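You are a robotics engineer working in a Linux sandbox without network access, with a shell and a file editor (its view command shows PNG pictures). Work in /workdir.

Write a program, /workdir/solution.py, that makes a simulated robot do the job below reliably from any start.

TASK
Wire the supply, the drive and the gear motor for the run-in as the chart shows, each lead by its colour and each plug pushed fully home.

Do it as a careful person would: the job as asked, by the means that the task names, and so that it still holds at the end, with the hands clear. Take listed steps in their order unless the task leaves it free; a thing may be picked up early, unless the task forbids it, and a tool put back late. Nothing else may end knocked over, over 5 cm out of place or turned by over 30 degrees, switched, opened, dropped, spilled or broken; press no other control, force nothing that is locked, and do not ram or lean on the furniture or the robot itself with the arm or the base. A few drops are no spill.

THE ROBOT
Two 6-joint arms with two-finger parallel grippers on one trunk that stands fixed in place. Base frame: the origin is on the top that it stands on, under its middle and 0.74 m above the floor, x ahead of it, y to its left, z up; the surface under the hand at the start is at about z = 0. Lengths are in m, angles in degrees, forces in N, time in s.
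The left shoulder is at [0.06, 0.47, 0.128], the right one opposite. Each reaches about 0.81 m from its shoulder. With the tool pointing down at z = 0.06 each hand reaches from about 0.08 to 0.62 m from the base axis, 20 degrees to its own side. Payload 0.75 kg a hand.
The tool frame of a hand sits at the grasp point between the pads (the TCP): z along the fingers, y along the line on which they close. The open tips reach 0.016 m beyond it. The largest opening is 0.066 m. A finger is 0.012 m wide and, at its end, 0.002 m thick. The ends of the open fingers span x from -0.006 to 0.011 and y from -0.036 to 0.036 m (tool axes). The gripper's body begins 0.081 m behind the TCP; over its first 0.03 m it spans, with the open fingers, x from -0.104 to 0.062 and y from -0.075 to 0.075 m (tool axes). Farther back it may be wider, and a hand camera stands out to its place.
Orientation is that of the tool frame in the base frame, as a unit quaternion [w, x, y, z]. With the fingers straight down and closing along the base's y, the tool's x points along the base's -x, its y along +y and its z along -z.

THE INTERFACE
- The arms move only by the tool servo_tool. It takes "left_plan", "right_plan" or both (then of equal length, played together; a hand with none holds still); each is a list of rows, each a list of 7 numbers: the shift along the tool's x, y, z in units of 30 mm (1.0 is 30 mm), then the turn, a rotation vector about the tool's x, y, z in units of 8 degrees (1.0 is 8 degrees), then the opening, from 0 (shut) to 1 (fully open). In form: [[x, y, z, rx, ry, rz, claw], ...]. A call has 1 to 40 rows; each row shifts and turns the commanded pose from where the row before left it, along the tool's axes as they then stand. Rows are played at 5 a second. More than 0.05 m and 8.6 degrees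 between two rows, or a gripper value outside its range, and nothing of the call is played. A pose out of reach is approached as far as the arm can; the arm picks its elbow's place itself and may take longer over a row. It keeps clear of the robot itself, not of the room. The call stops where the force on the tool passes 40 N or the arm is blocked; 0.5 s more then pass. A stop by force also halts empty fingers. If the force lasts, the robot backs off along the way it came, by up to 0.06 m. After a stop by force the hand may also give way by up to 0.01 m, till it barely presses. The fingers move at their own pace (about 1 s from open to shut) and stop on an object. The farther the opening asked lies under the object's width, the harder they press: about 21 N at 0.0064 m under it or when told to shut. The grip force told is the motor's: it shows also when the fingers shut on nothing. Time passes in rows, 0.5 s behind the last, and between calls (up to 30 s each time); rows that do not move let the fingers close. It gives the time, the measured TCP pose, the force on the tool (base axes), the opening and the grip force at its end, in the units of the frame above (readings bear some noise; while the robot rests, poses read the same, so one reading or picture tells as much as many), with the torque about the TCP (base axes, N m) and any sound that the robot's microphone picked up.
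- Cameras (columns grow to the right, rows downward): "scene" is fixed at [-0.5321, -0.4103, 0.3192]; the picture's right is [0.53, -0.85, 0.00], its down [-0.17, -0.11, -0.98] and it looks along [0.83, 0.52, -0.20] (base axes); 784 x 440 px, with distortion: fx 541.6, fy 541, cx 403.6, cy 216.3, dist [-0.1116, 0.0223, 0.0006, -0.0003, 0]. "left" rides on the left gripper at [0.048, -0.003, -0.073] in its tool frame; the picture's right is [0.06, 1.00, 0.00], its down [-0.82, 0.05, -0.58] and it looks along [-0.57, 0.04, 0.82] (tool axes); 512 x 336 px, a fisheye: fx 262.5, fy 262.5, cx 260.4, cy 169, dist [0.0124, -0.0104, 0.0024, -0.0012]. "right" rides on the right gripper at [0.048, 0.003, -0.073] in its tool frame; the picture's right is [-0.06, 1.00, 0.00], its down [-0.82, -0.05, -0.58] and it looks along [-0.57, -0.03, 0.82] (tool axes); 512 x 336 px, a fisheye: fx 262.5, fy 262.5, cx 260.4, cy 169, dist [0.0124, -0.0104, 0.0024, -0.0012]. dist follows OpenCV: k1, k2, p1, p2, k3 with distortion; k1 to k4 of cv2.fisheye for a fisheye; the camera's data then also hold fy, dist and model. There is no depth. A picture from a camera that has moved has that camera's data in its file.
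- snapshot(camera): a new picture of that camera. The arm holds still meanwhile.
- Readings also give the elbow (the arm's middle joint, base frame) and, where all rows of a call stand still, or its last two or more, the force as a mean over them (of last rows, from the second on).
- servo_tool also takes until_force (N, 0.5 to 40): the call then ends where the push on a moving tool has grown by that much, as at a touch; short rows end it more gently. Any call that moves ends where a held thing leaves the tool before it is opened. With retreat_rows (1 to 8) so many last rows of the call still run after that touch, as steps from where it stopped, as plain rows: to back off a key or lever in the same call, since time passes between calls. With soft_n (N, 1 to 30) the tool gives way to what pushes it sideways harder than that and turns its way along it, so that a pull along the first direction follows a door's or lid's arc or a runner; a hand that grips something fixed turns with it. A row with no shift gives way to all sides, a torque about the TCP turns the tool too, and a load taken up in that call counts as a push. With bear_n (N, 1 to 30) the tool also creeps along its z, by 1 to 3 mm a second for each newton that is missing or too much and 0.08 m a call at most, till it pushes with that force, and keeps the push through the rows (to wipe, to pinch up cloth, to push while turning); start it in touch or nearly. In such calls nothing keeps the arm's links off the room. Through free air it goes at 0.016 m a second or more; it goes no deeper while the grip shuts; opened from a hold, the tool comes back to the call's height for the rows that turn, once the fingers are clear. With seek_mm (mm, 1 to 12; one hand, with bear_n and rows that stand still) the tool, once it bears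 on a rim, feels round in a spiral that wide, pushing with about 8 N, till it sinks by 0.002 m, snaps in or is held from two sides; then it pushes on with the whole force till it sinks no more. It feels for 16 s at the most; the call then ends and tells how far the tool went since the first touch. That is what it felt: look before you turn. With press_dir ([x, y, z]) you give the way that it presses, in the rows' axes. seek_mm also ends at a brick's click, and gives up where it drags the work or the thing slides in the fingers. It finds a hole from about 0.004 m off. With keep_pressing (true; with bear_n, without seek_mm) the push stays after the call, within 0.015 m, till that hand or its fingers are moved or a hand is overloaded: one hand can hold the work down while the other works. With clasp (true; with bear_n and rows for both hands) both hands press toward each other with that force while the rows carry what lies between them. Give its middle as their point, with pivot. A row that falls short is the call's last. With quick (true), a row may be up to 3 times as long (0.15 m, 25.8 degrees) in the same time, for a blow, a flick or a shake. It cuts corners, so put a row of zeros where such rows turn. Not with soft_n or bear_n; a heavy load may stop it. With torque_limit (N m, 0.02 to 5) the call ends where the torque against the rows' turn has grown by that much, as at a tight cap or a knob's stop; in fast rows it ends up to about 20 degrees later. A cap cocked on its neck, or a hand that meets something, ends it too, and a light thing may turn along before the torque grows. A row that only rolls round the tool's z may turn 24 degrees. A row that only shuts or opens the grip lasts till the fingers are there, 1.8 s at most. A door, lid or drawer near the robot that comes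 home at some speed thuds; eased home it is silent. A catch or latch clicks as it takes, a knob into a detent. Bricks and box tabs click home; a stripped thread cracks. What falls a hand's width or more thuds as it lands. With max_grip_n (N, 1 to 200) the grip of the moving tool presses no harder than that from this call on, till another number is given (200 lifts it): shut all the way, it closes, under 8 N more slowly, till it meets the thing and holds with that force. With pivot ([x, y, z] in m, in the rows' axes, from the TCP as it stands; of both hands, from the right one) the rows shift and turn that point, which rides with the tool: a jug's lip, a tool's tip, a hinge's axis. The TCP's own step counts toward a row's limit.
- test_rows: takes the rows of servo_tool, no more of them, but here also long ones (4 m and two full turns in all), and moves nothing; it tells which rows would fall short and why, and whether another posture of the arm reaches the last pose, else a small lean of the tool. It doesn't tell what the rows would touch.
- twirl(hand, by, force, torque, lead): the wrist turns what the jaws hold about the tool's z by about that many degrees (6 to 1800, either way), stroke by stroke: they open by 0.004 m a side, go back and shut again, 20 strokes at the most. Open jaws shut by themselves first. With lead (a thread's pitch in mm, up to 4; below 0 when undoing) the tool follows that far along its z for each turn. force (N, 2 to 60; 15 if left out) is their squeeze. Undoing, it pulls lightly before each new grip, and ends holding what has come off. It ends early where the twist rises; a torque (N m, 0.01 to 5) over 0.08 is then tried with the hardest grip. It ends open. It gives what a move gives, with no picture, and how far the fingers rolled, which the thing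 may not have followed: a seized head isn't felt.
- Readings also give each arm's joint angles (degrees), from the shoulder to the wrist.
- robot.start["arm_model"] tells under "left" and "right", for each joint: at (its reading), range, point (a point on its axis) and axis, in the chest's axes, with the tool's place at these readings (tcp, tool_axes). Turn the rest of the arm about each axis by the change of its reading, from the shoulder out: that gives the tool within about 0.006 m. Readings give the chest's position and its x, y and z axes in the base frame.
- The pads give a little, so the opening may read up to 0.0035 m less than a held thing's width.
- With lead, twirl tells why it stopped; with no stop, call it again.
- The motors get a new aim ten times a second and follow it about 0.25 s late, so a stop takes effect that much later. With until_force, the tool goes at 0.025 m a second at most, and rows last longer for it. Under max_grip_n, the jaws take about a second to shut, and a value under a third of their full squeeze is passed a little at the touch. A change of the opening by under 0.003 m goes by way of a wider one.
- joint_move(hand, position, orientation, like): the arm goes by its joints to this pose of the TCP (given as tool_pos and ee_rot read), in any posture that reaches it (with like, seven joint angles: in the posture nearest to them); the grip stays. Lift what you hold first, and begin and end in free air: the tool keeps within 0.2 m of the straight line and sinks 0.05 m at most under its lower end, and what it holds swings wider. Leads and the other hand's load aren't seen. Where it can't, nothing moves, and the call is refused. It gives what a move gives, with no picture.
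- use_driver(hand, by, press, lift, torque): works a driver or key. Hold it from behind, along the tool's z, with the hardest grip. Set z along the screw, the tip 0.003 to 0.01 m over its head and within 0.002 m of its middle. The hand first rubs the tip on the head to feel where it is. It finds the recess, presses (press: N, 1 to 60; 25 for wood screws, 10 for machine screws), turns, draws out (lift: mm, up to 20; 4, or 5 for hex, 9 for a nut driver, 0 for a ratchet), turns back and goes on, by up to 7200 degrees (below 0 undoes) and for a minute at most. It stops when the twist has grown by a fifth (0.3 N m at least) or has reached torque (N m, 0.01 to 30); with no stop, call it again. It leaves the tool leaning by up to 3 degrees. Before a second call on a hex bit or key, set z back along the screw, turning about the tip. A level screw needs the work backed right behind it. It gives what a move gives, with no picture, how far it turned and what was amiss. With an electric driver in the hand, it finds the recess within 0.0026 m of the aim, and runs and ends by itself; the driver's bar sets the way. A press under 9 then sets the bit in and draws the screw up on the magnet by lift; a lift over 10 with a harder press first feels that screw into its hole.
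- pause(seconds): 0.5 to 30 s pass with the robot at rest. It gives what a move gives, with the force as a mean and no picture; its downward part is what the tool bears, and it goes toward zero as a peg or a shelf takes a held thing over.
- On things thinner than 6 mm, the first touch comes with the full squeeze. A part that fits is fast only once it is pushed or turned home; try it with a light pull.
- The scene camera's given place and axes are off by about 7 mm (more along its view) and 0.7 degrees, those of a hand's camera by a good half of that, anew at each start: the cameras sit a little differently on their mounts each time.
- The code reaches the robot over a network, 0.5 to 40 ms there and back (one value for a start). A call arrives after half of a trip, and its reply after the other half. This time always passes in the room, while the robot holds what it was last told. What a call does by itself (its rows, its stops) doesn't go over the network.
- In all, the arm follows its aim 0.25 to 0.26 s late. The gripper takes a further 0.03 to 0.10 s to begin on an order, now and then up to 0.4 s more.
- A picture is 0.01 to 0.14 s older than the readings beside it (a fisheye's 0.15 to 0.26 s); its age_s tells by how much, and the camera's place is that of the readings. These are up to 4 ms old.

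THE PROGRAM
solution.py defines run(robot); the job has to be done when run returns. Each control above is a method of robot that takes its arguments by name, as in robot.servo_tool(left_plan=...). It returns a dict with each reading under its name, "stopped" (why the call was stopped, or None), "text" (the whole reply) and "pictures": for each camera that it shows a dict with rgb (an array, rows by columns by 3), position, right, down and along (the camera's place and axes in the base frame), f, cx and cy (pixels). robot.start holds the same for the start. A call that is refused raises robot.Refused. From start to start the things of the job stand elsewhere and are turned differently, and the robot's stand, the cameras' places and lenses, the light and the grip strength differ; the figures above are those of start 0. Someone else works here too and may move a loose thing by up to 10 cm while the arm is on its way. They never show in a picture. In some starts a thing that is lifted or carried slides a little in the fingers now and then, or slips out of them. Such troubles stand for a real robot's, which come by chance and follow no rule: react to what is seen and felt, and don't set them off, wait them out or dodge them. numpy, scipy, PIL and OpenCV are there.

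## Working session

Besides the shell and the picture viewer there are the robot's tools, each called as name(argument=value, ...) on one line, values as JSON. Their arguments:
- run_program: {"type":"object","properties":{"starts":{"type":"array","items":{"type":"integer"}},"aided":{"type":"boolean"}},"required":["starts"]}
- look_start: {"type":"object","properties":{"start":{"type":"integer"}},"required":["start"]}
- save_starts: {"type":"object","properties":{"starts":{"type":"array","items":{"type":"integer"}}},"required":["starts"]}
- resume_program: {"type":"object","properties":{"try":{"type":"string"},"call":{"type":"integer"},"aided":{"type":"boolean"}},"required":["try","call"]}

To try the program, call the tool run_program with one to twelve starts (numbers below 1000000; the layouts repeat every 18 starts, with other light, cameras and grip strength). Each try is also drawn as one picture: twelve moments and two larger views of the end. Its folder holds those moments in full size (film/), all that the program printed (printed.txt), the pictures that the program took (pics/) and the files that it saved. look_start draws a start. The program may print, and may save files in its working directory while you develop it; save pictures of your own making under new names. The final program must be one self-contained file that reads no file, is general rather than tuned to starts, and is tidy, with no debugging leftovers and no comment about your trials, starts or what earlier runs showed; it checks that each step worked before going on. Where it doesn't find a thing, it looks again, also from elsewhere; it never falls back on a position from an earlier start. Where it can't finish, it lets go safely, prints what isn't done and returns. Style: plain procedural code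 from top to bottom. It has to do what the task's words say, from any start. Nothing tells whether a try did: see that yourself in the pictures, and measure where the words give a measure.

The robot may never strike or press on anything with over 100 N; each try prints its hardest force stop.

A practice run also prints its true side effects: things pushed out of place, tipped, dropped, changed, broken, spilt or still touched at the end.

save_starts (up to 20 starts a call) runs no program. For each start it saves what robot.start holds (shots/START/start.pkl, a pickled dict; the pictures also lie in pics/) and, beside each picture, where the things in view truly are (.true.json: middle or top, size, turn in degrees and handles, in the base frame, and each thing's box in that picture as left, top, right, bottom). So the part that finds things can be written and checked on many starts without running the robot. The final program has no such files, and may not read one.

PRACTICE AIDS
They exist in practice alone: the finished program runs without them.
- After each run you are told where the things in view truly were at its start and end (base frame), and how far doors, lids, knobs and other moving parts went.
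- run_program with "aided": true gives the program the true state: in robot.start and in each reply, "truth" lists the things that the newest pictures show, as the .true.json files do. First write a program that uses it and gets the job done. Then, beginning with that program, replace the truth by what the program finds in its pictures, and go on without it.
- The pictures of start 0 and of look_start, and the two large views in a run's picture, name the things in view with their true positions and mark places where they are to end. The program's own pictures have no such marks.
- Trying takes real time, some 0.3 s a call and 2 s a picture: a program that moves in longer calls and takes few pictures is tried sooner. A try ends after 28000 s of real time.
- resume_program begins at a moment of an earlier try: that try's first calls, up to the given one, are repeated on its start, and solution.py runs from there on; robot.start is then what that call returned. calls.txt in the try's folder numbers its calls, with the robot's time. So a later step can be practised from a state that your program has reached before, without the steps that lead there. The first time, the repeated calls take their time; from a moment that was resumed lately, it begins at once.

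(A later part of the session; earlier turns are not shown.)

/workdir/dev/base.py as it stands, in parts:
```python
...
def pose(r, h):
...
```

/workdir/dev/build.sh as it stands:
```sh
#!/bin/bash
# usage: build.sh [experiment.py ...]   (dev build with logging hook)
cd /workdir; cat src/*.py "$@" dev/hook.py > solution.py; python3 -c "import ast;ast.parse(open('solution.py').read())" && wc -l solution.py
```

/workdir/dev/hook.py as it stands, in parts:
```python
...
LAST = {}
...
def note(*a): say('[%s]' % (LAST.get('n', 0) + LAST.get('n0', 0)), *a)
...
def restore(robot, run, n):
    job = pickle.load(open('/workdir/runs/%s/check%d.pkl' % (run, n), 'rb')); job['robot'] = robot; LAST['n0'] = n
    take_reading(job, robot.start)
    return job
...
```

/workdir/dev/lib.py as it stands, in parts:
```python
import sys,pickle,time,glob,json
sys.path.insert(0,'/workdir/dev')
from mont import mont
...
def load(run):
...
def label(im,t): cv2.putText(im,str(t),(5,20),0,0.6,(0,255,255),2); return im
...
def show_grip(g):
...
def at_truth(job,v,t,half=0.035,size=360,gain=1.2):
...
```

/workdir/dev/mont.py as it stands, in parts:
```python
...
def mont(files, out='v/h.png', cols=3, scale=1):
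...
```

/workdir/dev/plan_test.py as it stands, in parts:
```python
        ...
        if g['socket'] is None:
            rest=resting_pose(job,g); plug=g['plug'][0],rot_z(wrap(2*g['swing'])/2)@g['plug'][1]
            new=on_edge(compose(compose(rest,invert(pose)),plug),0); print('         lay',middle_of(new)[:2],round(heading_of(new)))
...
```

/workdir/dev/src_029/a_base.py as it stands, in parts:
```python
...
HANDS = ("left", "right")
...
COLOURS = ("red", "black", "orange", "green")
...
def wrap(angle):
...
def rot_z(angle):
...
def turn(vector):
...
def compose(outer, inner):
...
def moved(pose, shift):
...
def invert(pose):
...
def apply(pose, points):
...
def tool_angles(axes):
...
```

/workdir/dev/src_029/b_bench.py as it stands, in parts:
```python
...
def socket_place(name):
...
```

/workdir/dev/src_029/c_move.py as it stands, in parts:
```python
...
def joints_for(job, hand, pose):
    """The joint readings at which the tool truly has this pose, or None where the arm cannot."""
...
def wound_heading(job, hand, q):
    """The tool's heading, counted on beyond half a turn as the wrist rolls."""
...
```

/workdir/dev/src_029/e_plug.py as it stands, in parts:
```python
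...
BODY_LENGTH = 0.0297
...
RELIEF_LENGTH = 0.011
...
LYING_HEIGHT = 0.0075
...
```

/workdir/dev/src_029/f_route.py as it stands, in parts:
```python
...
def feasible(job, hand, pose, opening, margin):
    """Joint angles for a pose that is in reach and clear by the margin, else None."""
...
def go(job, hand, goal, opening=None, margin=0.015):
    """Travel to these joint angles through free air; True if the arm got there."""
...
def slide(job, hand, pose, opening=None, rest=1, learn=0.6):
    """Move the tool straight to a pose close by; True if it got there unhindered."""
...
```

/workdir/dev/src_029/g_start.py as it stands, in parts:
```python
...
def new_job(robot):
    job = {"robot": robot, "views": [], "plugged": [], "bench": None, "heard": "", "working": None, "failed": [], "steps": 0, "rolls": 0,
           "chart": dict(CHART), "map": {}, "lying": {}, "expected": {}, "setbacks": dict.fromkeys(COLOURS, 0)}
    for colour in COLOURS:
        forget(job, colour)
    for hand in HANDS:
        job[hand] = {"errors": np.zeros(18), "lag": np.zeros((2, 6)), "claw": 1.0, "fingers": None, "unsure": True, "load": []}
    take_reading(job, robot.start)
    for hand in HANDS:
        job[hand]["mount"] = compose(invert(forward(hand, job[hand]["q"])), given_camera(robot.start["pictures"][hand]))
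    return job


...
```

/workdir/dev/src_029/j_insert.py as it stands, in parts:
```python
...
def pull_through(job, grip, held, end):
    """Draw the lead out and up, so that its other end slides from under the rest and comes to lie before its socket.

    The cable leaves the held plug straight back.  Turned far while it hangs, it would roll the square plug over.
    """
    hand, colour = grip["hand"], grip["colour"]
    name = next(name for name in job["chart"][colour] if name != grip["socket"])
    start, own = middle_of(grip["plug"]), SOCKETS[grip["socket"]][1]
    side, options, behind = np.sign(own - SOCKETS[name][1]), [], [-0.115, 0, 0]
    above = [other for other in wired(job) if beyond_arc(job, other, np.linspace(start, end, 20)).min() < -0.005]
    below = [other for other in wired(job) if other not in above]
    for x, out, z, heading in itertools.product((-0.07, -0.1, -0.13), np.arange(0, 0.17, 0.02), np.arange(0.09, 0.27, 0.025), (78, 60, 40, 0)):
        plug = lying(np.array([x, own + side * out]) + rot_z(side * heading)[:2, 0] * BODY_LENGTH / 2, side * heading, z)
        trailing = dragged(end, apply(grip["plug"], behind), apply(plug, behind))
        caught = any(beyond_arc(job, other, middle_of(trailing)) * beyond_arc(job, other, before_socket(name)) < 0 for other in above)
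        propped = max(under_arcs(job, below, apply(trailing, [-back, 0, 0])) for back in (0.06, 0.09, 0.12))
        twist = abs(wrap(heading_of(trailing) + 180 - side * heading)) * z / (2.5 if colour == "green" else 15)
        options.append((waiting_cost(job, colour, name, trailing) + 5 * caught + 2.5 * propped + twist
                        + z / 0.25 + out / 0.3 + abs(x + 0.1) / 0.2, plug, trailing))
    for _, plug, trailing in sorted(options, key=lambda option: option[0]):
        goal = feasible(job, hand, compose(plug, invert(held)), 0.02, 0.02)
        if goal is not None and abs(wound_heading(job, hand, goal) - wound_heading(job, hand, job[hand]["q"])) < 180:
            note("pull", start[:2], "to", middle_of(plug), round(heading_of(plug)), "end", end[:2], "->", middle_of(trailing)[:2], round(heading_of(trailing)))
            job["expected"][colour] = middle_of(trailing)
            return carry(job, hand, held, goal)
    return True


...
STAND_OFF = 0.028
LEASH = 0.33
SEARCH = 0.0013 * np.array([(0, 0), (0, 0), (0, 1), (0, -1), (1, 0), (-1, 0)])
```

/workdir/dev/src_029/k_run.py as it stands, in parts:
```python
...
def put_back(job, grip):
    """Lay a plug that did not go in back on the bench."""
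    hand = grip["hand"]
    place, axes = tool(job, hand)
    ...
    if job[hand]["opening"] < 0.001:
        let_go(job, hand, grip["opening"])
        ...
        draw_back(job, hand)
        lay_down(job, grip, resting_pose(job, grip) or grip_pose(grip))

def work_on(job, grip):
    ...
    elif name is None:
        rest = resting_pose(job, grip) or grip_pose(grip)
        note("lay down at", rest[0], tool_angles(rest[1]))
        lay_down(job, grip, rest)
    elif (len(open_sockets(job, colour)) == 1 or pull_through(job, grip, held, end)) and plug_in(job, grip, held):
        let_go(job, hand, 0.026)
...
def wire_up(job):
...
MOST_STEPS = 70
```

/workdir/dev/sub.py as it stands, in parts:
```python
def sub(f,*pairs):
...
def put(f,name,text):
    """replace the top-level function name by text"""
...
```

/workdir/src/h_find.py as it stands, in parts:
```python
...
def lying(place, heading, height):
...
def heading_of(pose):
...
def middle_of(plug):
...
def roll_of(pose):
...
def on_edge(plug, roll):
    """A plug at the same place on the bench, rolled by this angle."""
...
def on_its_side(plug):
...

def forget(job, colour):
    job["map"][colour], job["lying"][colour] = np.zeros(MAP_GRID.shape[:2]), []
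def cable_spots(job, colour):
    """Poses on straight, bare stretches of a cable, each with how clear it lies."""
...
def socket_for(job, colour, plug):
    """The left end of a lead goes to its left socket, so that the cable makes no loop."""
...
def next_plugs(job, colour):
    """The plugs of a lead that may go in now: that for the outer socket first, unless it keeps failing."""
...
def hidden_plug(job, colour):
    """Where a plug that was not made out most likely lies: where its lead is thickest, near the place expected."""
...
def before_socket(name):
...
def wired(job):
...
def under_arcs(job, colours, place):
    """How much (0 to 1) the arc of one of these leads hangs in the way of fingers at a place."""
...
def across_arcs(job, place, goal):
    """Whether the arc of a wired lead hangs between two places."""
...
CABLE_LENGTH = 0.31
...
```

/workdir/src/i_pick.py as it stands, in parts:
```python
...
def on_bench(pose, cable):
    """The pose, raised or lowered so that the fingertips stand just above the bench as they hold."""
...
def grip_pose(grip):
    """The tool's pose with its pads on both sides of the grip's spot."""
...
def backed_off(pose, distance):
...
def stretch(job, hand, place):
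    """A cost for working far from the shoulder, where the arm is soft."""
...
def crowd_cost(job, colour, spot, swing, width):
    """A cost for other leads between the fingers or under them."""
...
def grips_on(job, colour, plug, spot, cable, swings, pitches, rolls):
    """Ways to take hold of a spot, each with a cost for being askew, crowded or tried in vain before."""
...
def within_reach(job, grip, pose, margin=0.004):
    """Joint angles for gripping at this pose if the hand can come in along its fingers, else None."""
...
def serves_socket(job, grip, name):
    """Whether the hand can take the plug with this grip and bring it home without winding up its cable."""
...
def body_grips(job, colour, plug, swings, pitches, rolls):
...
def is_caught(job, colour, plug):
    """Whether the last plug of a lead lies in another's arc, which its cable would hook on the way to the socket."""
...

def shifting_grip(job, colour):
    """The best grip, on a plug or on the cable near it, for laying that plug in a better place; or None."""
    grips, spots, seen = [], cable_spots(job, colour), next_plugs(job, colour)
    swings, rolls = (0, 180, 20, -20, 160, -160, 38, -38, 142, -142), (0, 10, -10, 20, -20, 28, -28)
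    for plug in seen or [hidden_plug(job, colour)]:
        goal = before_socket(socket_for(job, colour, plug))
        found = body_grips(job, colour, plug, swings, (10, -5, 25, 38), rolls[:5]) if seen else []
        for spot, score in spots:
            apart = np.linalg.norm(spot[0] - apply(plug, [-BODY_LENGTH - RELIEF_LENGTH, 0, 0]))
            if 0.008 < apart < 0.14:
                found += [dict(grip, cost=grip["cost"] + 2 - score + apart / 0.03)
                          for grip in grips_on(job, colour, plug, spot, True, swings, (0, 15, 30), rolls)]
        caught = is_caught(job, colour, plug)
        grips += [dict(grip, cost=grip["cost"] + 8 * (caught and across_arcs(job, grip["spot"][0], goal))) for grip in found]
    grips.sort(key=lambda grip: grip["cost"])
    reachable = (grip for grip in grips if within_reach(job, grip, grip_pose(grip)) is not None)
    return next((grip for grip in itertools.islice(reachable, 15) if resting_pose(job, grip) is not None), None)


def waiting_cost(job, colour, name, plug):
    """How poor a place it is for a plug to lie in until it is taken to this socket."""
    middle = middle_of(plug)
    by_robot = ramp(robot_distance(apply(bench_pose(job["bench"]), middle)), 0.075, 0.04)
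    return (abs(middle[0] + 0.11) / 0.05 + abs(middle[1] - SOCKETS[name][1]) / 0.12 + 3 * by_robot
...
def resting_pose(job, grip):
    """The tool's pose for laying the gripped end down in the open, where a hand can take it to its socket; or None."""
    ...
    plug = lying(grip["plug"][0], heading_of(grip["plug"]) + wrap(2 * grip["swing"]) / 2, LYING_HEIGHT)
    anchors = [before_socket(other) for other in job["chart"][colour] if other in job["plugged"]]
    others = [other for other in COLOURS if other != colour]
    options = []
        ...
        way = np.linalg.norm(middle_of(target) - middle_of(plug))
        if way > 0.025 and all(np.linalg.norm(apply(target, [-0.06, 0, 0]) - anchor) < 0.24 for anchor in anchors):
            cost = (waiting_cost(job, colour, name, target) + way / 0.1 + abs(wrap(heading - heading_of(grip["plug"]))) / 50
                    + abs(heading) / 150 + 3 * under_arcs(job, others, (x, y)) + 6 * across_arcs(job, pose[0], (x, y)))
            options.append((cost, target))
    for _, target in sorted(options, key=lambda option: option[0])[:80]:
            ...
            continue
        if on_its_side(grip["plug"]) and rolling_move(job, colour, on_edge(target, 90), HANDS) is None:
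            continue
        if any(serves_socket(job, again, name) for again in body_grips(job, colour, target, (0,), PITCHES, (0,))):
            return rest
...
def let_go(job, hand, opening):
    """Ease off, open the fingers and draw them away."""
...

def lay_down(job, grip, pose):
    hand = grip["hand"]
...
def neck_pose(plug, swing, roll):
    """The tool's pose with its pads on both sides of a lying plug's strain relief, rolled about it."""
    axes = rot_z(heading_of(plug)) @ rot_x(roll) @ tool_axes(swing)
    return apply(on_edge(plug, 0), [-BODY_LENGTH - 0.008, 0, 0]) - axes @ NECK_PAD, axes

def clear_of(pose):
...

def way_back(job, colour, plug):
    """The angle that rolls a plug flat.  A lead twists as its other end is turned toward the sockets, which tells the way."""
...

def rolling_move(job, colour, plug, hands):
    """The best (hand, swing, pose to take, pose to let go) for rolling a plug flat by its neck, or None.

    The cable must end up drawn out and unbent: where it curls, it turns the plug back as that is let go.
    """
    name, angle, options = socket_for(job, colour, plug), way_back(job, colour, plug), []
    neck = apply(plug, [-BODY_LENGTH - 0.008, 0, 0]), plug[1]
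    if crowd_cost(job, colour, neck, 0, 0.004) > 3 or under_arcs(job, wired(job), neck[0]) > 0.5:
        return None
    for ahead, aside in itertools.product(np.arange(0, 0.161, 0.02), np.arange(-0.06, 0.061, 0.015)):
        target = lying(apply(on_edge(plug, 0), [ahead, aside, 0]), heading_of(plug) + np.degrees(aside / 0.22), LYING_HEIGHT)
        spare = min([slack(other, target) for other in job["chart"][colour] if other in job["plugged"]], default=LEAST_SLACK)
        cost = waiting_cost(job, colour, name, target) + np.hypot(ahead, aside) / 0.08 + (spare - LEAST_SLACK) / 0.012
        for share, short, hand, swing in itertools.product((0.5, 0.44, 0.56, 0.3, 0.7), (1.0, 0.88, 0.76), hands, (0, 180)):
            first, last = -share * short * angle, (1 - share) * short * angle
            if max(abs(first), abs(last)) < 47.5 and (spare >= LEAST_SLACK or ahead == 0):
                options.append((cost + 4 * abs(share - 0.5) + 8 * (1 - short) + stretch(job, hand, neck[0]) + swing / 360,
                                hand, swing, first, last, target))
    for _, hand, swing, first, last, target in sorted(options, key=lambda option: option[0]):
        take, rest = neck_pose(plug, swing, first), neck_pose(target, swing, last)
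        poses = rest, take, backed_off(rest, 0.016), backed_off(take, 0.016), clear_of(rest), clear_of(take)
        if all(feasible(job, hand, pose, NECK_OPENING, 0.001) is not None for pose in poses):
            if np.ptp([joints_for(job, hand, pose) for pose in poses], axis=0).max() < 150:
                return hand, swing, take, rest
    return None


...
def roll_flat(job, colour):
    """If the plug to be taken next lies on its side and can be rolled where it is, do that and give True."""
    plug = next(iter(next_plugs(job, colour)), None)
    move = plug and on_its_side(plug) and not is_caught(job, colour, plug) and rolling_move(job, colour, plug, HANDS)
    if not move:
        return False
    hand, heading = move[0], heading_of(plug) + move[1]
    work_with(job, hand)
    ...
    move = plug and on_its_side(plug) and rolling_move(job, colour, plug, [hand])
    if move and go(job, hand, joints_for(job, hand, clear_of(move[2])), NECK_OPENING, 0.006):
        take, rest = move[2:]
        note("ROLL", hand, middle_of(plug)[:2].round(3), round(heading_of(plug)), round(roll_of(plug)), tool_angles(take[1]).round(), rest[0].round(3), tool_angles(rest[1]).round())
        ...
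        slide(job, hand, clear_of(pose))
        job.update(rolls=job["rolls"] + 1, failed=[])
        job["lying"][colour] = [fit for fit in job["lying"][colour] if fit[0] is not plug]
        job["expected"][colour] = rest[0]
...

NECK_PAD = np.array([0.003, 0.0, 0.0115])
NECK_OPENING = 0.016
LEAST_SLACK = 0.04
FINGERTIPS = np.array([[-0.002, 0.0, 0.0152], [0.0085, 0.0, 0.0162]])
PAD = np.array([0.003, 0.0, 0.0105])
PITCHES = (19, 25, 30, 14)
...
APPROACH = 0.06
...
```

```bash
cd /workdir; export OMP_NUM_THREADS=1; cat > /tmp/ed.py <<'EOF'
import sys; sys.path.insert(0,'/workdir/dev')
from sub import sub, put
put('src/h_find.py','slack','''
def curl_cost(colour, names, plug):
    """A cost for slack between the sockets and the square plug: a slack cable curls, and turns that plug on its side."""
    back = [-BODY_LENGTH - RELIEF_LENGTH, 0, 0]
    slack = [CABLE_LENGTH - np.linalg.norm(apply(plug, back) - socket_place(name) - back) for name in names]
    return (colour == "green") * max([0.045] + slack) / 0.012 - (colour == "green") * 0.045 / 0.012
''')
sub('src/h_find.py','''    return (colour == "green") * max([0.045] + slack) / 0.012 - (colour == "green") * 0.045 / 0.012''',
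 '''    return max(max(slack, default=0.0) - 0.045, 0.0) / 0.012 if colour == "green" else 0.0''',
 '''def forget(job, colour):''','''def filled_sockets(job, colour):
    return [name for name in job["chart"][colour] if name in job["plugged"]]


def forget(job, colour):''')
put('src/i_pick.py','way_back','')
put('src/i_pick.py','rolling_move','''
def rolling_move(job, colour, plug, hands):
    """The best (hand, swing, pose to take, pose to let go) for rolling a plug flat by its neck, or None.

    The cable must end up unbent, or the plug would spring back as it is let go.  Both ways round are tried in turn.
    """
    name, neck, options = socket_for(job, colour, plug), (apply(plug, NECK), plug[1]), []
    if crowd_cost(job, colour, neck, 0, 0.004) > 3 or under_arcs(job, wired(job), neck[0]) > 0.5:
        return None
    way = 1 if job["setbacks"][colour] % 2 else -1
    angles = [(0, -roll_of(plug))] if abs(roll_of(plug)) < 75 else [(0, 84 * way), (4, -84 * way)]
    for aside in np.arange(-0.06, 0.061, 0.015):
        target = lying(apply(on_edge(plug, 0), [0, aside, 0]), heading_of(plug) + np.degrees(aside / 0.22), LYING_HEIGHT)
        cost = waiting_cost(job, colour, name, target) + abs(aside) / 0.05
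        for (doubt, angle), share, short, hand, swing in itertools.product(angles, (0.5, 0.44, 0.56, 0.3, 0.7), (1.0, 0.88, 0.76), hands, (0, 180)):
            first, last = -share * short * angle, (1 - share) * short * angle
            if max(abs(first), abs(last)) < 47.5:
                options.append((cost + doubt + 4 * abs(share - 0.5) + 12 * (1 - short) + stretch(job, hand, neck[0]) + swing / 360,
                                hand, swing, neck_pose(plug, swing, first), neck_pose(target, swing, last)))
    for _, hand, swing, take, rest in sorted(options, key=lambda option: option[0]):
        poses = rest, take, backed_off(rest, 0.016), backed_off(take, 0.016), clear_of(rest), clear_of(take)
        if all(feasible(job, hand, pose, NECK_OPENING, 0.001) is not None for pose in poses):
            if np.ptp([joints_for(job, hand, pose) for pose in poses], axis=0).max() < 150:
                return hand, swing, take, rest
    return None
''')
sub('src/i_pick.py','LEAST_SLACK = 0.04\n','','[-BODY_LENGTH - 0.008, 0, 0])','NECK)','NECK_PAD = ','NECK = np.array([-BODY_LENGTH - 0.008, 0.0, 0.0])\nNECK_PAD = ',
 '''    move = plug and on_its_side(plug) and not is_caught(job, colour, plug) and rolling_move(job, colour, plug, HANDS)
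    if not move:
        return False
''','''    if plug is None or not on_its_side(plug) or is_caught(job, colour, plug) or curl_cost(colour, filled_sockets(job, colour), plug) > 1.5:
        return False
    move = rolling_move(job, colour, plug, HANDS)
    if move is None:
        return False
''',
 '''        job.update(rolls=job["rolls"] + 1, failed=[])
''','''        job["failed"] = []
''',
 '''    anchors = [before_socket(other) for other in job["chart"][colour] if other in job["plugged"]]
''','''    anchors = filled_sockets(job, colour)
''',
 '''[-0.06, 0, 0]) - anchor) < 0.24''','''[-0.06, 0, 0]) - before_socket(anchor)) < 0.24''',
 '''            cost = (waiting_cost(job, colour, name, target) + way / 0.1 + abs(wrap(heading - heading_of(grip["plug"]))) / 50
                    + abs(heading) / 150 + 3 * under_arcs(job, others, (x, y)) + 6 * across_arcs(job, pose[0], (x, y)))
''','''            cost = (waiting_cost(job, colour, name, target) + curl_cost(colour, anchors, target) + way / 0.1
                    + abs(wrap(heading - heading_of(grip["plug"]))) / 50 + abs(heading) / 150
                    + 3 * under_arcs(job, others, (x, y)) + 6 * across_arcs(job, pose[0], (x, y)))
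''',
 '''        if on_its_side(grip["plug"]) and rolling_move(job, colour, on_edge(target, 90), HANDS) is None:
            continue
''','')
sub('src/g_start.py',' "rolls": 0,','')
sub('src/j_insert.py','''+ 2.5 * propped + twist
                        + z / 0.25''','''+ 2.5 * propped + twist
                        + curl_cost(colour, [grip["socket"]], trailing) + z / 0.25''','LEASH = 0.33','LEASH = 0.315')
EOF
python3 /tmp/ed.py; cat > /tmp/t.py <<'EOF'
import sys; sys.path.insert(0,'/workdir/dev')
from lib import *
for run,n in (('029_start10',266),('029_start12',67),('029_start13',66),('029_start14',66),('029_start17',193)):
    job=pickle.load(open(f'runs/{run}/check{n}.pkl','rb'))
    p=next_plugs(job,'green')[0]
    t=time.time(); g=shifting_grip(job,'green'); r=g and resting_pose(job,g); print(run,curl_cost('green',['motor ENCODER'],p),rolling_move(job,'green',p,HANDS)[:2],g and show_grip(g), r and (r[0],tool_angles(r[1]).round()),'%.1f s'%(time.time()-t))
EOF
timeout 500 python3 /tmp/t.py; timeout 500 python3 dev/plan_test.py "range(0,11)" | grep -A1 "green motor\|layout" | grep -v "^--$\|black\|red\|orange"| cut -c1-150
```

```text
029_start10 6.923105008221717 ('right', 0) ('right', 'green', None, 'body', array([-0.134, -0.089]), 109, 's/p/r', 180, 10, 0, 'open 0.031 cost 0.7') (array([-0.08 , -0.091,  0.018]), array([-90.,  10.,   0.])) 4.6 s
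029_start12 7.715644681198962 ('right', 0) ('right', 'green', None, 'body', array([-0.124, -0.1  ]), 83, 's/p/r', 0, -5, 0, 'open 0.031 cost 1.4') (array([-0.1  ,  0.004,  0.016]), array([90., -5.,  0.])) 2.4 s
029_start13 7.282052818624969 ('right', 0) ('right', 'green', None, 'cable', array([-0.134, -0.132]), 80, 's/p/r', 0, 0, 0, 'open 0.020 cost 3.4') (array([-0.084, -0.034,  0.016]), array([80.,  0.,  0.])) 2.5 s
029_start14 8.801377075528183 ('right', 0) ('right', 'green', None, 'body', array([-0.126, -0.116]), 87, 's/p/r', 0, -5, 0, 'open 0.031 cost 1.4') (array([-0.1  ,  0.004,  0.016]), array([90., -5.,  0.])) 2.3 s
029_start17 7.817462989835327 ('right', 0) ('right', 'green', None, 'body', array([-0.122, -0.099]), 85, 's/p/r', 0, -5, 0, 'open 0.031 cost 1.4') (array([-0.1  ,  0.004,  0.016]), array([90., -5.,  0.])) 4.0 s
--- layout 0
   right green motor ENCODER body [-0.138 -0.223] -88 s/p/r 0 25 -5 open 0.031 cost 0.7
         pull [-0.138 -0.223] to [-0.07  -0.329  0.09 ] -78 end [-0.189  0.128] -> [-0.158  0.001] 106
--- layout 1
   right green motor ENCODER body [-0.082 -0.301] -98 s/p/r 8 25 0 open 0.033 cost 0.8
         pull [-0.082 -0.301] to [-0.07  -0.309  0.09 ] -78 end [-0.017  0.049] -> [-0.024  0.021] 74
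--- layout 2
   right green None body [-0.208 -0.089] -95 s/p/r 180 10 0 open 0.031 cost 0.0
   right green motor ENCODER body [-0.1  -0.12] -60 s/p/r 0 25 0 open 0.031 cost 0.3
         pull [-0.1  -0.12] to [-0.1   -0.309  0.165] -78 end [-0.175  0.267] -> [-0.147 -0.004] 97
--- layout 3
   right green motor ENCODER body [-0.178 -0.207] -90 s/p/r 0 25 -11 open 0.031 cost 1.6
         pull [-0.178 -0.207] to [-0.07  -0.349  0.115] -78 end [-0.178  0.15 ] -> [-0.15  -0.025] 105
--- layout 4
   right green motor ENCODER body [-0.083 -0.308] -77 s/p/r 0 25 0 open 0.031 cost 0.3
         pull [-0.083 -0.308] to [-0.07  -0.329  0.09 ] -78 end [-0.161  0.041] -> [-0.152  0.003] 105
--- layout 5
   right green motor ENCODER body [-0.173 -0.145] -87 s/p/r 8 25 -5 open 0.033 cost 1.3
         pull [-0.173 -0.145] to [-0.07  -0.329  0.115] -78 end [-0.193  0.212] -> [-0.151 -0.006] 105
--- layout 6
   right green motor ENCODER body [-0.211 -0.217] -97 s/p/r 16 25 -11 open 0.036 cost 2.6
         pull [-0.211 -0.217] to [-0.1   -0.269  0.09 ] -78 end [-0.169  0.139] -> [-0.164  0.067] 100
--- layout 7
   right green motor ENCODER body [-0.203 -0.125] -93 s/p/r 16 25 -11 open 0.036 cost 2.6
         pull [-0.203 -0.125] to [-0.13  -0.269  0.09 ] -78 end [-0.183  0.232] -> [-0.176  0.07 ] 96
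--- layout 8
   right green None body [-0.207 -0.069] -95 s/p/r 180 10 0 open 0.031 cost 0.0
   right green motor ENCODER body [-0.1  -0.12] -60 s/p/r 0 25 0 open 0.024 cost 0.6
         pull [-0.1  -0.12] to [-0.07  -0.269  0.215] -78 end [-0.174  0.286] -> [-0.129 -0.005] 103
--- layout 9
   right green motor ENCODER body [-0.17  -0.182] -93 s/p/r 0 25 -11 open 0.031 cost 1.6
         pull [-0.17  -0.182] to [-0.07  -0.329  0.115] -78 end [-0.178  0.171] -> [-0.147 -0.005] 104
--- layout 10
   right green motor ENCODER body [-0.173 -0.119] -90 s/p/r 0 25 -11 open 0.031 cost 1.6
         pull [-0.173 -0.119] to [-0.07  -0.269  0.215] -78 end [-0.169  0.238] -> [-0.131 -0.006] 104
```

```bash
cd /workdir; export OMP_NUM_THREADS=1; cat > /tmp/ed.py <<'EOF'
import sys; sys.path.insert(0,'/workdir/dev')
from sub import sub, put
put('src/i_pick.py','shifting_grip','''
def shifting_grip(job, colour):
    """The best grip, on a plug or on the cable near it, for laying that plug in a better place; or None."""
    grips, spots, seen = [], cable_spots(job, colour), next_plugs(job, colour)
    swings, rolls = (0, 180, 20, -20, 160, -160, 38, -38, 142, -142), (0, 10, -10, 20, -20, 28, -28)
    for plug in seen or [hidden_plug(job, colour)]:
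        goal = before_socket(socket_for(job, colour, plug))
        found = body_grips(job, colour, plug, swings, (10, -5, 25, 38), rolls[:5]) if seen else []
        for spot, score in spots:
            apart = np.linalg.norm(spot[0] - apply(plug, [-BODY_LENGTH - RELIEF_LENGTH, 0, 0]))
            if 0.008 < apart < 0.14:
                found += [dict(grip, cost=grip["cost"] + 2 - score + apart / 0.03)
                          for grip in grips_on(job, colour, plug, spot, True, swings, (0, 15, 30), rolls)]
        caught, places = is_caught(job, colour, plug), resting_places(job, colour, plug)
        grips += [(dict(grip, cost=grip["cost"] + 8 * (caught and across_arcs(job, grip["spot"][0], goal))), places) for grip in found if places]
    grips.sort(key=lambda pair: pair[0]["cost"])
    reachable, best = (pair for pair in grips if within_reach(job, pair[0], grip_pose(pair[0])) is not None), (np.inf, None)
    for grip, places in itertools.islice(reachable, 25):
        if grip["cost"] + places[0][0] < best[0] - 0.5:
            cost = grip["cost"] + resting_pose(job, grip, places)[0]
            best = (cost, grip) if cost < best[0] else best
    return best[1]
''')
put('src/i_pick.py','resting_pose','''
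def resting_places(job, colour, plug):
    """Poses in the open to which a plug could be moved, with their costs; the best come first."""
    name, anchors = socket_for(job, colour, plug), filled_sockets(job, colour)
    others, places = [other for other in COLOURS if other != colour], []
    for x, y, heading in itertools.product((-0.08, -0.1, -0.12, -0.14, -0.16), np.arange(-0.3, 0.31, 0.03), range(-90, 91, 30)):
        target = lying(np.array([x, y]) + rot_z(heading)[:2, 0] * BODY_LENGTH / 2, heading, LYING_HEIGHT)
        way = np.linalg.norm(middle_of(target) - middle_of(plug))
        if way > 0.025 and all(np.linalg.norm(apply(target, [-0.06, 0, 0]) - before_socket(anchor)) < 0.24 for anchor in anchors):
            cost = (waiting_cost(job, colour, name, target) + curl_cost(colour, anchors, target) + way / 0.1
                    + abs(wrap(heading - heading_of(plug))) / 50 + abs(heading) / 150 + 3 * under_arcs(job, others, (x, y)))
            places.append((cost, target))
    return sorted(places, key=lambda place: place[0])


def resting_pose(job, grip, places):
    """The cost and the tool's pose for laying the gripped end in the best place from which a hand can plug it in."""
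    colour, hand, pose = grip["colour"], grip["hand"], grip_pose(grip)
    name, start = socket_for(job, colour, grip["plug"]), joints_for(job, hand, pose)
    plug = lying(grip["plug"][0], heading_of(grip["plug"]) + wrap(2 * grip["swing"]) / 2, LYING_HEIGHT)
    places = [(cost + 6 * across_arcs(job, pose[0], middle_of(target)), target) for cost, target in places]
    for cost, target in sorted(places, key=lambda place: place[0])[:80]:
        rest = on_bench(compose(compose(target, invert(plug)), pose), grip["cable"])
        q = within_reach(job, grip, rest)
        if (q is not None and abs(wound_heading(job, hand, q) - wound_heading(job, hand, start)) < 150
                and any(serves_socket(job, again, name) for again in body_grips(job, colour, target, (0,), PITCHES, (0,)))):
            return cost, rest
    return np.inf, pose
''')
put('src/i_pick.py','lay_down','''
def lay_down(job, grip):
    hand, pose = grip["hand"], resting_pose(job, grip, resting_places(job, grip["colour"], grip["plug"]))[1]
    note("lay down at", pose[0], tool_angles(pose[1]))
    above = joints_for(job, hand, backed_off(pose, APPROACH))
    if above is not None and go(job, hand, above, margin=0.008):
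        slide(job, hand, moved(pose, [0, 0, 0.001]), learn=0.0)
    let_go(job, hand, grip["opening"] + 0.004)
''')
sub('src/k_run.py','lay_down(job, grip, resting_pose(job, grip) or grip_pose(grip))','lay_down(job, grip)',
'''        rest = resting_pose(job, grip) or grip_pose(grip)
        note("lay down at", rest[0], tool_angles(rest[1]))
        lay_down(job, grip, rest)
''','''        lay_down(job, grip)
''')
sub('dev/plan_test.py',"rest=resting_pose(job,g);","rest=resting_pose(job,g,resting_places(job,colour,g['plug']))[1];")
EOF
python3 /tmp/ed.py; sed -i "s/r=g and resting_pose(job,g);/r=g and resting_pose(job,g,resting_places(job,'green',g['plug']))[1];/" /tmp/t.py; timeout 500 python3 /tmp/t.py; dev/build.sh; rm -rf dev/src_031; cp -r src dev/src_031
```

```text
029_start10 6.923105008221717 ('right', 0) ('right', 'green', None, 'body', array([-0.134, -0.089]), 109, 's/p/r', 0, -5, 0, 'open 0.031 cost 1.4') (array([-0.12 ,  0.004,  0.016]), array([90., -5.,  0.])) 3.5 s
029_start12 7.715644681198962 ('right', 0) ('right', 'green', None, 'body', array([-0.124, -0.1  ]), 83, 's/p/r', 0, -5, 0, 'open 0.031 cost 1.4') (array([-0.1  ,  0.004,  0.016]), array([90., -5.,  0.])) 2.7 s
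029_start13 7.282052818624969 ('right', 0) ('right', 'green', None, 'cable', array([-0.134, -0.132]), 80, 's/p/r', 0, 0, 0, 'open 0.020 cost 3.4') (array([-0.084, -0.034,  0.016]), array([80.,  0.,  0.])) 3.1 s
029_start14 8.801377075528183 ('right', 0) ('right', 'green', None, 'body', array([-0.126, -0.116]), 87, 's/p/r', 0, -5, 0, 'open 0.031 cost 1.4') (array([-0.1  ,  0.004,  0.016]), array([90., -5.,  0.])) 3.1 s
029_start17 7.817462989835327 ('right', 0) ('right', 'green', None, 'body', array([-0.122, -0.099]), 85, 's/p/r', 0, -5, 0, 'open 0.031 cost 1.4') (array([-0.1  ,  0.004,  0.016]), array([90., -5.,  0.])) 3.6 s
1953 solution.py
```

```bash
cd /workdir; cat > dev/x8.py <<'EOF'


def run(robot):
    global COLOURS_LEFT
    job = restore(robot, "029_start14", 66)
    job["steps"] = MOST_STEPS - 3
    wire_up(job)
EOF
dev/build.sh dev/x8.py
```

```text
1960 solution.py
```

resume_program(try="029_start14", call=66, aided=true)

```text
start 14: the program ran to its end; ended at 151 s after 0 calls; force stops 0; side effects: none; picture: runs/031_start14/film.png
truly, at the start (base frame, m): red lead middle [0.146, 0.179, 0.003]; red plug middle [0.13, 0.358, 0.008], turned 5.0 degrees; red plug middle [0.163, 0.0, 0.008], turned -175.0 degrees; black lead middle [0.186, 0.069, 0.003]; black plug middle [0.174, 0.249, 0.008], turned 4.0 degrees; black plug middle [0.197, -0.111, 0.008], turned -176.0 degrees; orange lead middle [0.133, -0.001, 0.003]; orange plug middle [0.13, 0.177, 0.008], turned 1.0 degrees; orange plug middle [0.136, -0.179, 0.008], turned -179.0 degrees; green lead middle [0.049, -0.031, 0.003]; green plug middle [0.035, 0.148, 0.008], turned 5.0 degrees; green plug middle [0.063, -0.21, 0.008], turned -175.0 degrees; wiring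 chart middle [0.535, -0.019, 0.142], turned -103.0 degrees
truly, at the end (base frame, m): red lead middle [0.146, 0.179, 0.003]; red plug middle [0.13, 0.358, 0.008], turned 5.0 degrees; red plug middle [0.163, 0.0, 0.008], turned -175.0 degrees; black lead middle [0.186, 0.069, 0.003]; black plug middle [0.174, 0.249, 0.008], turned 4.0 degrees; black plug middle [0.197, -0.111, 0.008], turned -176.0 degrees; orange lead middle [0.133, -0.001, 0.003]; orange plug middle [0.13, 0.177, 0.008], turned 1.0 degrees; orange plug middle [0.136, -0.179, 0.008], turned -179.0 degrees; green lead middle [0.141, -0.249, 0.013]; green plug middle [0.11, -0.122, 0.008], turned 127.0 degrees; green plug middle [0.221, -0.278, 0.048], turned -91.0 degrees; wiring chart middle [0.535, -0.019, 0.142], turned -103.0 degrees
Traceback (most recent call last):
  File "solution.py", line 1956, in run
    _run(Proxy(robot))
    ~~~~^^^^^^^^^^^^^^
  File "solution.py", line 1889, in run
    wire_up(job)
    ~~~~~~~^^^^^
  File "solution.py", line 1847, in wire_up
    checkpoint(job)
    ~~~~~~~~~~^^^^^
  File "solution.py", line 1941, in checkpoint
    n = LAST['moved'] + LAST.get('n0', 0)
        ~~~~^^^^^^^^^
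KeyError: 'moved'

cpu 0 s, robot time None, calls None
```

```bash
cd /workdir; cat > /tmp/l.sh <<'EOF'
#!/bin/bash
# short log
grep -v "^checkpoint\|   push\|held\|home?\|close fit\|  tip\|'snap'" runs/$1/notes.txt | sed 's/open 0.0.. //; s/ s\/p\/r//' | cut -c1-${2:-125}
EOF
chmod +x /tmp/l.sh; /tmp/l.sh 031_start14; dev/build.sh
```

```text
1953 solution.py
```

```bash
cd /workdir; sed -i "s/n = LAST\['moved'\] + /n = LAST.get('moved', 0) + /" dev/hook.py; dev/build.sh dev/x8.py
```

```text
1960 solution.py
```

resume_program(try="029_start14", call=66, aided=true)

```text
start 14: the program ran to its end; ended at 212 s after 32 calls; force stops 0; side effects: none; picture: runs/032_start14/film.png
truly, at the start (base frame, m): red lead middle [0.146, 0.179, 0.003]; red plug middle [0.13, 0.358, 0.008], turned 5.0 degrees; red plug middle [0.163, 0.0, 0.008], turned -175.0 degrees; black lead middle [0.186, 0.069, 0.003]; black plug middle [0.174, 0.249, 0.008], turned 4.0 degrees; black plug middle [0.197, -0.111, 0.008], turned -176.0 degrees; orange lead middle [0.133, -0.001, 0.003]; orange plug middle [0.13, 0.177, 0.008], turned 1.0 degrees; orange plug middle [0.136, -0.179, 0.008], turned -179.0 degrees; green lead middle [0.049, -0.031, 0.003]; green plug middle [0.035, 0.148, 0.008], turned 5.0 degrees; green plug middle [0.063, -0.21, 0.008], turned -175.0 degrees; wiring chart middle [0.535, -0.019, 0.142], turned -103.0 degrees
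truly, at the end (base frame, m): red lead middle [0.146, 0.179, 0.003]; red plug middle [0.13, 0.358, 0.008], turned 5.0 degrees; red plug middle [0.164, 0.0, 0.008], turned -174.0 degrees; black lead middle [0.186, 0.069, 0.003]; black plug middle [0.174, 0.249, 0.008], turned 4.0 degrees; black plug middle [0.197, -0.111, 0.008], turned -176.0 degrees; orange lead middle [0.133, -0.001, 0.003]; orange plug middle [0.13, 0.176, 0.008], turned 0.0 degrees; orange plug middle [0.136, -0.179, 0.008], turned -179.0 degrees; green lead middle [0.129, -0.172, 0.02]; green plug middle [0.081, -0.009, 0.008], turned 19.0 degrees; green plug middle [0.221, -0.278, 0.048], turned -91.0 degrees; wiring chart middle [0.535, -0.019, 0.142], turned -103.0 degrees
cpu 8 s, robot time 211.5, calls 32
```

```bash
cd /workdir; /tmp/l.sh 032_start14; dev/build.sh
```

```text
[66] == LEAD green 1 [0, 0, 0, 1] {'red': -0.4, 'black': -1.0, 'orange': 2.5, 'green': -5.7}
[66] GRIP right green None body [-0.126 -0.116] 87 0 -5 0 cost 1.4
[73] shut 0.0 0.014 [-0.3 -0.2 -0.1]
[74] lay down at [-0.1     0.0039  0.0164] [90. -5.  0.]
[79] == LEAD green 1 [0, 0, 0, 2] {'red': -0.4, 'black': -1.0, 'orange': -0.8, 'green': -2.3}
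[81] survey right -0.11 0.06 0 [([-0.095, -0.001], 89, 0, 0.98)]
[81] GRIP right green ENCODER body [-0.095 -0.001] 89 0 19 0 cost 1.2
[83] not there [([-0.095, -0.001], 89, -74, 0.92)]
[83] == LEAD green 1 [0, 0, 0, 3] {}
[86] ROLL right [-0.095 -0.001] 89 -73 [ 89.  -0. -17.] [-0.139 -0.017  0.016] [104.   0.  39.]
[90] neck 0.0065 [-0.51 -0.84  4.76]
[98] now [([-0.154, -0.001], 105, -90, 1.0)]
1953 solution.py
```

```bash
cd /workdir; python3 - <<'EOF'
import sys; sys.path.insert(0,'/workdir/dev')
from lib import *
job,V,C=load('032_start14'); ims=[]
for v in V:
    for t in v['truth'] or []:
        if 'green plug' in t['name'] and t['centre'][2]<0.02:
            print(v['n']+66,t['centre'],t['yaw'],t['foot_top_z']); ims.append(label(at_truth(v['job'],v,t,size=300)[0],v['n']+66))
mont(ims,cols=6)
EOF
```

```text
68 [0.11, -0.122, 0.008] 127.0 [0.0, 0.016]
70 [0.11, -0.122, 0.008] 127.0 [0.0, 0.016]
81 [0.14, -0.01, 0.011] -163.0 [-0.001, 0.022]
83 [0.14, -0.01, 0.011] -163.0 [-0.001, 0.022]
85 [0.14, -0.01, 0.011] -163.0 [-0.001, 0.022]
98 [0.081, -0.009, 0.008] 19.0 [0.0, 0.016]
```

View /workdir/v/h.png

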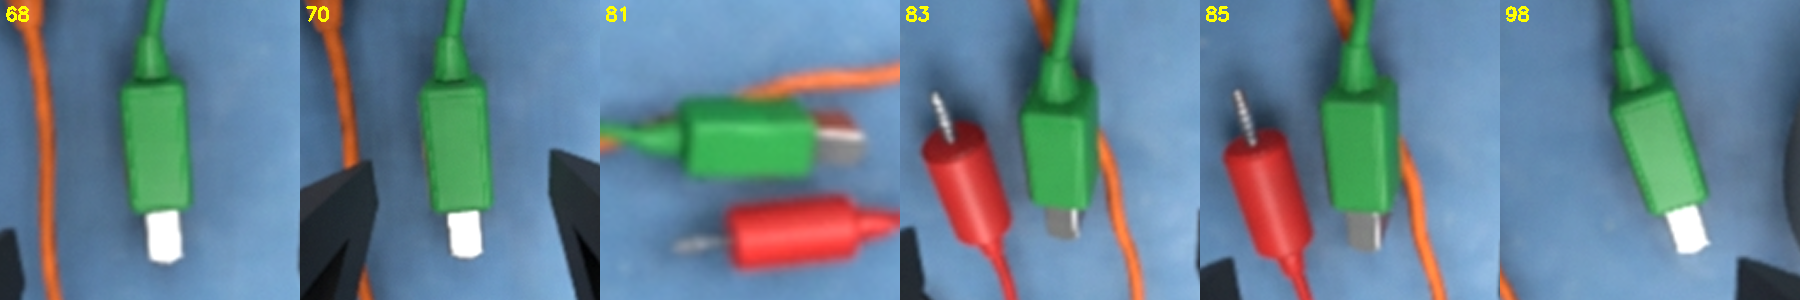

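```bash
cd /workdir; export OMP_NUM_THREADS=1; cat > /tmp/ed.py <<'EOF'
import sys; sys.path.insert(0,'/workdir/dev')
from sub import sub, put
put('src/i_pick.py','rolling_move','''
def rolling_move(job, colour, plug, hands):
    """The best (hand, swing, angle, pose to take, pose to let go) for rolling a plug flat by its neck, or None.

    The plug stays flat only if its cable ends up drawn out, unbent and untwisted, so both ways round are tried in turn.
    """
    name, anchors, neck, options = socket_for(job, colour, plug), filled_sockets(job, colour), (apply(plug, NECK), plug[1]), []
    if crowd_cost(job, colour, neck, 0, 0.004) > 3 or under_arcs(job, wired(job), neck[0]) > 0.5:
        return None
    needed = 84 if abs(roll_of(plug)) > 60 else 48
    takes = [(hand, swing, first) for hand, swing, first in itertools.product(hands, (0, 180), range(-44, 45, 11))
             if clear_posture(job, hand, neck_pose(plug, swing, first)) is not None]
    for ahead, aside in itertools.product(np.arange(0, 0.161, 0.02), np.arange(-0.06, 0.061, 0.015)):
        target = lying(apply(on_edge(plug, 0), [ahead, aside, 0]), heading_of(plug) + np.degrees(aside / 0.22), LYING_HEIGHT)
        if ahead > 0 and not (anchors and in_leash(anchors, target)):
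            continue
        cost = waiting_cost(job, colour, name, target) + curl_cost(colour, anchors, target) + np.hypot(ahead, aside) / 0.08
        for (hand, swing, first), last in itertools.product(takes, range(-44, 45, 11)):
            if 44 <= abs(last - first) <= needed + 7 and (last - first) * job["last roll"] <= 0:
                options.append((cost + (needed - abs(last - first)) / 15 + (last > first) + stretch(job, hand, neck[0]) + swing / 360,
                                hand, swing, first, last, target))
    for _, hand, swing, first, last, target in sorted(options, key=lambda option: option[0]):
        take, rest = neck_pose(plug, swing, first), neck_pose(target, swing, last)
        q = clear_posture(job, hand, rest)
        if q is not None and abs(q - joints_for(job, hand, take)).max() < 150:
            return hand, swing, last - first, take, rest
    return None
''')
sub('src/i_pick.py','''def rolling_move(''','''def clear_posture(job, hand, pose):
    """Joint angles for a grip on the neck if the hand can come and go there, else None."""
    for each in (backed_off(pose, 0.016), clear_of(pose)):
        if feasible(job, hand, each, NECK_OPENING, 0.002) is None:
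            return None
    return feasible(job, hand, pose, NECK_OPENING, 0.001)


def rolling_move(''',
 ''' or is_caught(job, colour, plug) or curl_cost(colour, filled_sockets(job, colour), plug) > 1.5:''',''' or is_caught(job, colour, plug):''',
 'clear_of(move[2])','clear_of(move[3])','take, rest = move[2:]','job["last roll"], take, rest = move[2:]',
 '''all(np.linalg.norm(apply(target, [-0.06, 0, 0]) - before_socket(anchor)) < 0.24 for anchor in anchors):''','in_leash(anchors, target):',
 '''def resting_places(''','''def in_leash(names, plug):
    """Whether a plug can lie here without its cable pulling at the other end, which is in one of these sockets."""
    return all(np.linalg.norm(apply(plug, [-0.06, 0, 0]) - before_socket(name)) < 0.24 for name in names)


def resting_places(''')
sub('src/g_start.py','"steps": 0,\n','"steps": 0, "last roll": 0,\n')
sub('dev/hook.py',"job['robot'] = robot; LAST","job['robot'] = robot; job.setdefault('last roll', 0); LAST")
EOF
python3 /tmp/ed.py; cat > /tmp/t.py <<'EOF'
import sys; sys.path.insert(0,'/workdir/dev')
from lib import *
for run,n in (('029_start10',266),('029_start12',67),('029_start13',66),('029_start14',66),('029_start17',193),('032_start14',82)):
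  for last in (-1,1):
    job=pickle.load(open(f'runs/{run}/check{n}.pkl','rb')); job['last roll']=last
    p=next_plugs(job,'green')[0]
    t=time.time(); m=rolling_move(job,'green',p,HANDS)
    print(run,n,middle_of(p)[:2],round(heading_of(p)), m and (m[0],m[1],m[2],tool_angles(m[3][1]).round(),m[4][0],tool_angles(m[4][1]).round()),'%.1f s'%(time.time()-t))
EOF
timeout 500 python3 /tmp/t.py
```

```text
029_start10 266 [-0.134 -0.089] 109 ('right', 0, 55, array([109.,   0., -44.]), array([-0.104, -0.014,  0.019]), array([93.,  0., 11.])) 0.3 s
029_start10 266 [-0.134 -0.089] 109 ('right', 0, -44, array([109.,   0.,  22.]), array([-0.11 , -0.015,  0.018]), array([ 93.,   0., -22.])) 0.2 s
029_start12 67 [-0.124 -0.1  ] 83 ('right', 0, 88, array([ 83.,  -0., -44.]), array([-0.164, -0.071,  0.016]), array([99., -0., 44.])) 0.2 s
029_start12 67 [-0.124 -0.1  ] 83 ('right', 0, -66, array([83.,  0., 22.]), array([-0.18 , -0.074,  0.016]), array([ 99.,   0., -44.])) 0.2 s
029_start13 66 [-0.13  -0.095] 90 ('right', 0, 88, array([ 90.,   0., -44.]), array([-0.147, -0.073,  0.016]), array([98.,  0., 44.])) 0.1 s
029_start13 66 [-0.13  -0.095] 90 ('right', 0, -44, array([90.,  0., 22.]), array([-0.083, -0.012,  0.018]), array([ 74.,   0., -22.])) 0.1 s
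029_start14 66 [-0.126 -0.116] 87 ('right', 0, 77, array([ 87.,   0., -33.]), array([-0.152, -0.032,  0.016]), array([99., -0., 44.])) 0.2 s
029_start14 66 [-0.126 -0.116] 87 ('right', 0, -44, array([87.,  0., 33.]), array([-0.111, -0.016,  0.019]), array([ 83.,  -0., -11.])) 0.1 s
029_start17 193 [-0.122 -0.099] 85 ('right', 0, 77, array([ 85.,   0., -33.]), array([-0.159, -0.032,  0.016]), array([101.,   0.,  44.])) 0.3 s
029_start17 193 [-0.122 -0.099] 85 ('right', 0, -44, array([85.,  0., 22.]), array([-0.094, -0.02 ,  0.018]), array([ 77.,  -0., -22.])) 0.1 s
032_start14 82 [-0.095 -0.001] 89 ('right', 0, 44, array([ 89.,   0., -11.]), array([-0.14 , -0.017,  0.017]), array([105.,  -0.,  33.])) 0.1 s
032_start14 82 [-0.095 -0.001] 89 None 0.1 s
```

```bash
cd /workdir; cat > dev/x8.py <<'EOF'


def run(robot):
    job = restore(robot, "029_start14", 66)
    job["last roll"] = 1
    for _ in range(3):
        if not roll_flat(job, "green"):
            break
    robot.snapshot(camera="scene")
EOF
dev/build.sh dev/x8.py; cat > /tmp/gp.py <<'EOF'
import sys; sys.path.insert(0,'/workdir/dev')
from lib import *
job,V,C=load(sys.argv[1]); ims=[]; lo,hi=(int(sys.argv[2]),int(sys.argv[3])) if len(sys.argv)>2 else (0,9999)
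for v in V:
    for t in v['truth'] or []:
        if 'green plug' in t['name'] and t['centre'][2]<0.02 and lo<=v['n']<=hi:
            print(v['n'],t['centre'],t['yaw'],t['foot_top_z']); ims.append(label(at_truth(v['job'],v,t,size=240)[0],v['n']))
mont(ims,cols=7)
EOF
```

```text
1977 solution.py
```

resume_program(try="029_start14", call=66, aided=true)

```text
start 14: the program ran to its end; ended at 225 s after 47 calls; force stops 0; side effects: none; picture: runs/033_start14/film.png
truly, at the start (base frame, m): red lead middle [0.146, 0.179, 0.003]; red plug middle [0.13, 0.358, 0.008], turned 5.0 degrees; red plug middle [0.163, 0.0, 0.008], turned -175.0 degrees; black lead middle [0.186, 0.069, 0.003]; black plug middle [0.174, 0.249, 0.008], turned 4.0 degrees; black plug middle [0.197, -0.111, 0.008], turned -176.0 degrees; orange lead middle [0.133, -0.001, 0.003]; orange plug middle [0.13, 0.177, 0.008], turned 1.0 degrees; orange plug middle [0.136, -0.179, 0.008], turned -179.0 degrees; green lead middle [0.049, -0.031, 0.003]; green plug middle [0.035, 0.148, 0.008], turned 5.0 degrees; green plug middle [0.063, -0.21, 0.008], turned -175.0 degrees; wiring chart middle [0.535, -0.019, 0.142], turned -103.0 degrees
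truly, at the end (base frame, m): red lead middle [0.146, 0.179, 0.003]; red plug middle [0.13, 0.358, 0.008], turned 5.0 degrees; red plug middle [0.163, 0.0, 0.008], turned -175.0 degrees; black lead middle [0.186, 0.069, 0.003]; black plug middle [0.174, 0.249, 0.008], turned 4.0 degrees; black plug middle [0.197, -0.111, 0.008], turned -176.0 degrees; orange lead middle [0.133, -0.001, 0.003]; orange plug middle [0.13, 0.177, 0.008], turned 1.0 degrees; orange plug middle [0.136, -0.179, 0.008], turned -179.0 degrees; green lead middle [0.136, -0.179, 0.02]; green plug middle [0.117, -0.017, 0.008], turned 4.0 degrees; green plug middle [0.221, -0.278, 0.048], turned -91.0 degrees; wiring chart middle [0.535, -0.019, 0.142], turned -103.0 degrees
cpu 6 s, robot time 224.5, calls 47
```

```bash
cd /workdir; /tmp/l.sh 033_start14; python3 /tmp/gp.py 033_start14; dev/build.sh
```

```text
[69] ROLL right [-0.124 -0.114] 87 -90 [87.  0. 22.] [-0.125 -0.054  0.018] [ 87.   0. -22.]
[73] neck 0.0062 [1.64 0.94 9.63]
[81] now [([-0.119, -0.033], 96, -90, 1.0)]
[84] ROLL right [-0.12  -0.033] 96 -90 [ 96.   0. -22.] [-0.15  -0.034  0.016] [108.  -0.  44.]
[88] neck 0.0053 [ 0.17 -2.16  4.25]
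[96] now [([-0.17, -0.021], 107, -90, 0.97)]
[99] ROLL right [-0.169 -0.021] 107 -90 [107.  -0.  44.] [-0.118 -0.024  0.019] [ 91.   0. -11.]
[103] neck 0.0067 [3.91 4.25 7.55]
   !! call 106 None [('right hand out of reach, approached as far as the arm can', "row 1 (row 1: the arm would meet the robo
[112] now [([-0.119, -0.009], 87, -90, 0.94)]
2 [0.11, -0.122, 0.008] 127.0 [0.0, 0.016]
15 [0.115, -0.041, 0.008] 157.0 [0.0, 0.016]
17 [0.115, -0.041, 0.008] 157.0 [0.0, 0.016]
30 [0.065, -0.029, 0.008] 67.0 [0.0, 0.016]
32 [0.065, -0.029, 0.008] 67.0 [0.0, 0.016]
46 [0.117, -0.017, 0.008] 4.0 [0.0, 0.016]
1968 solution.py
```

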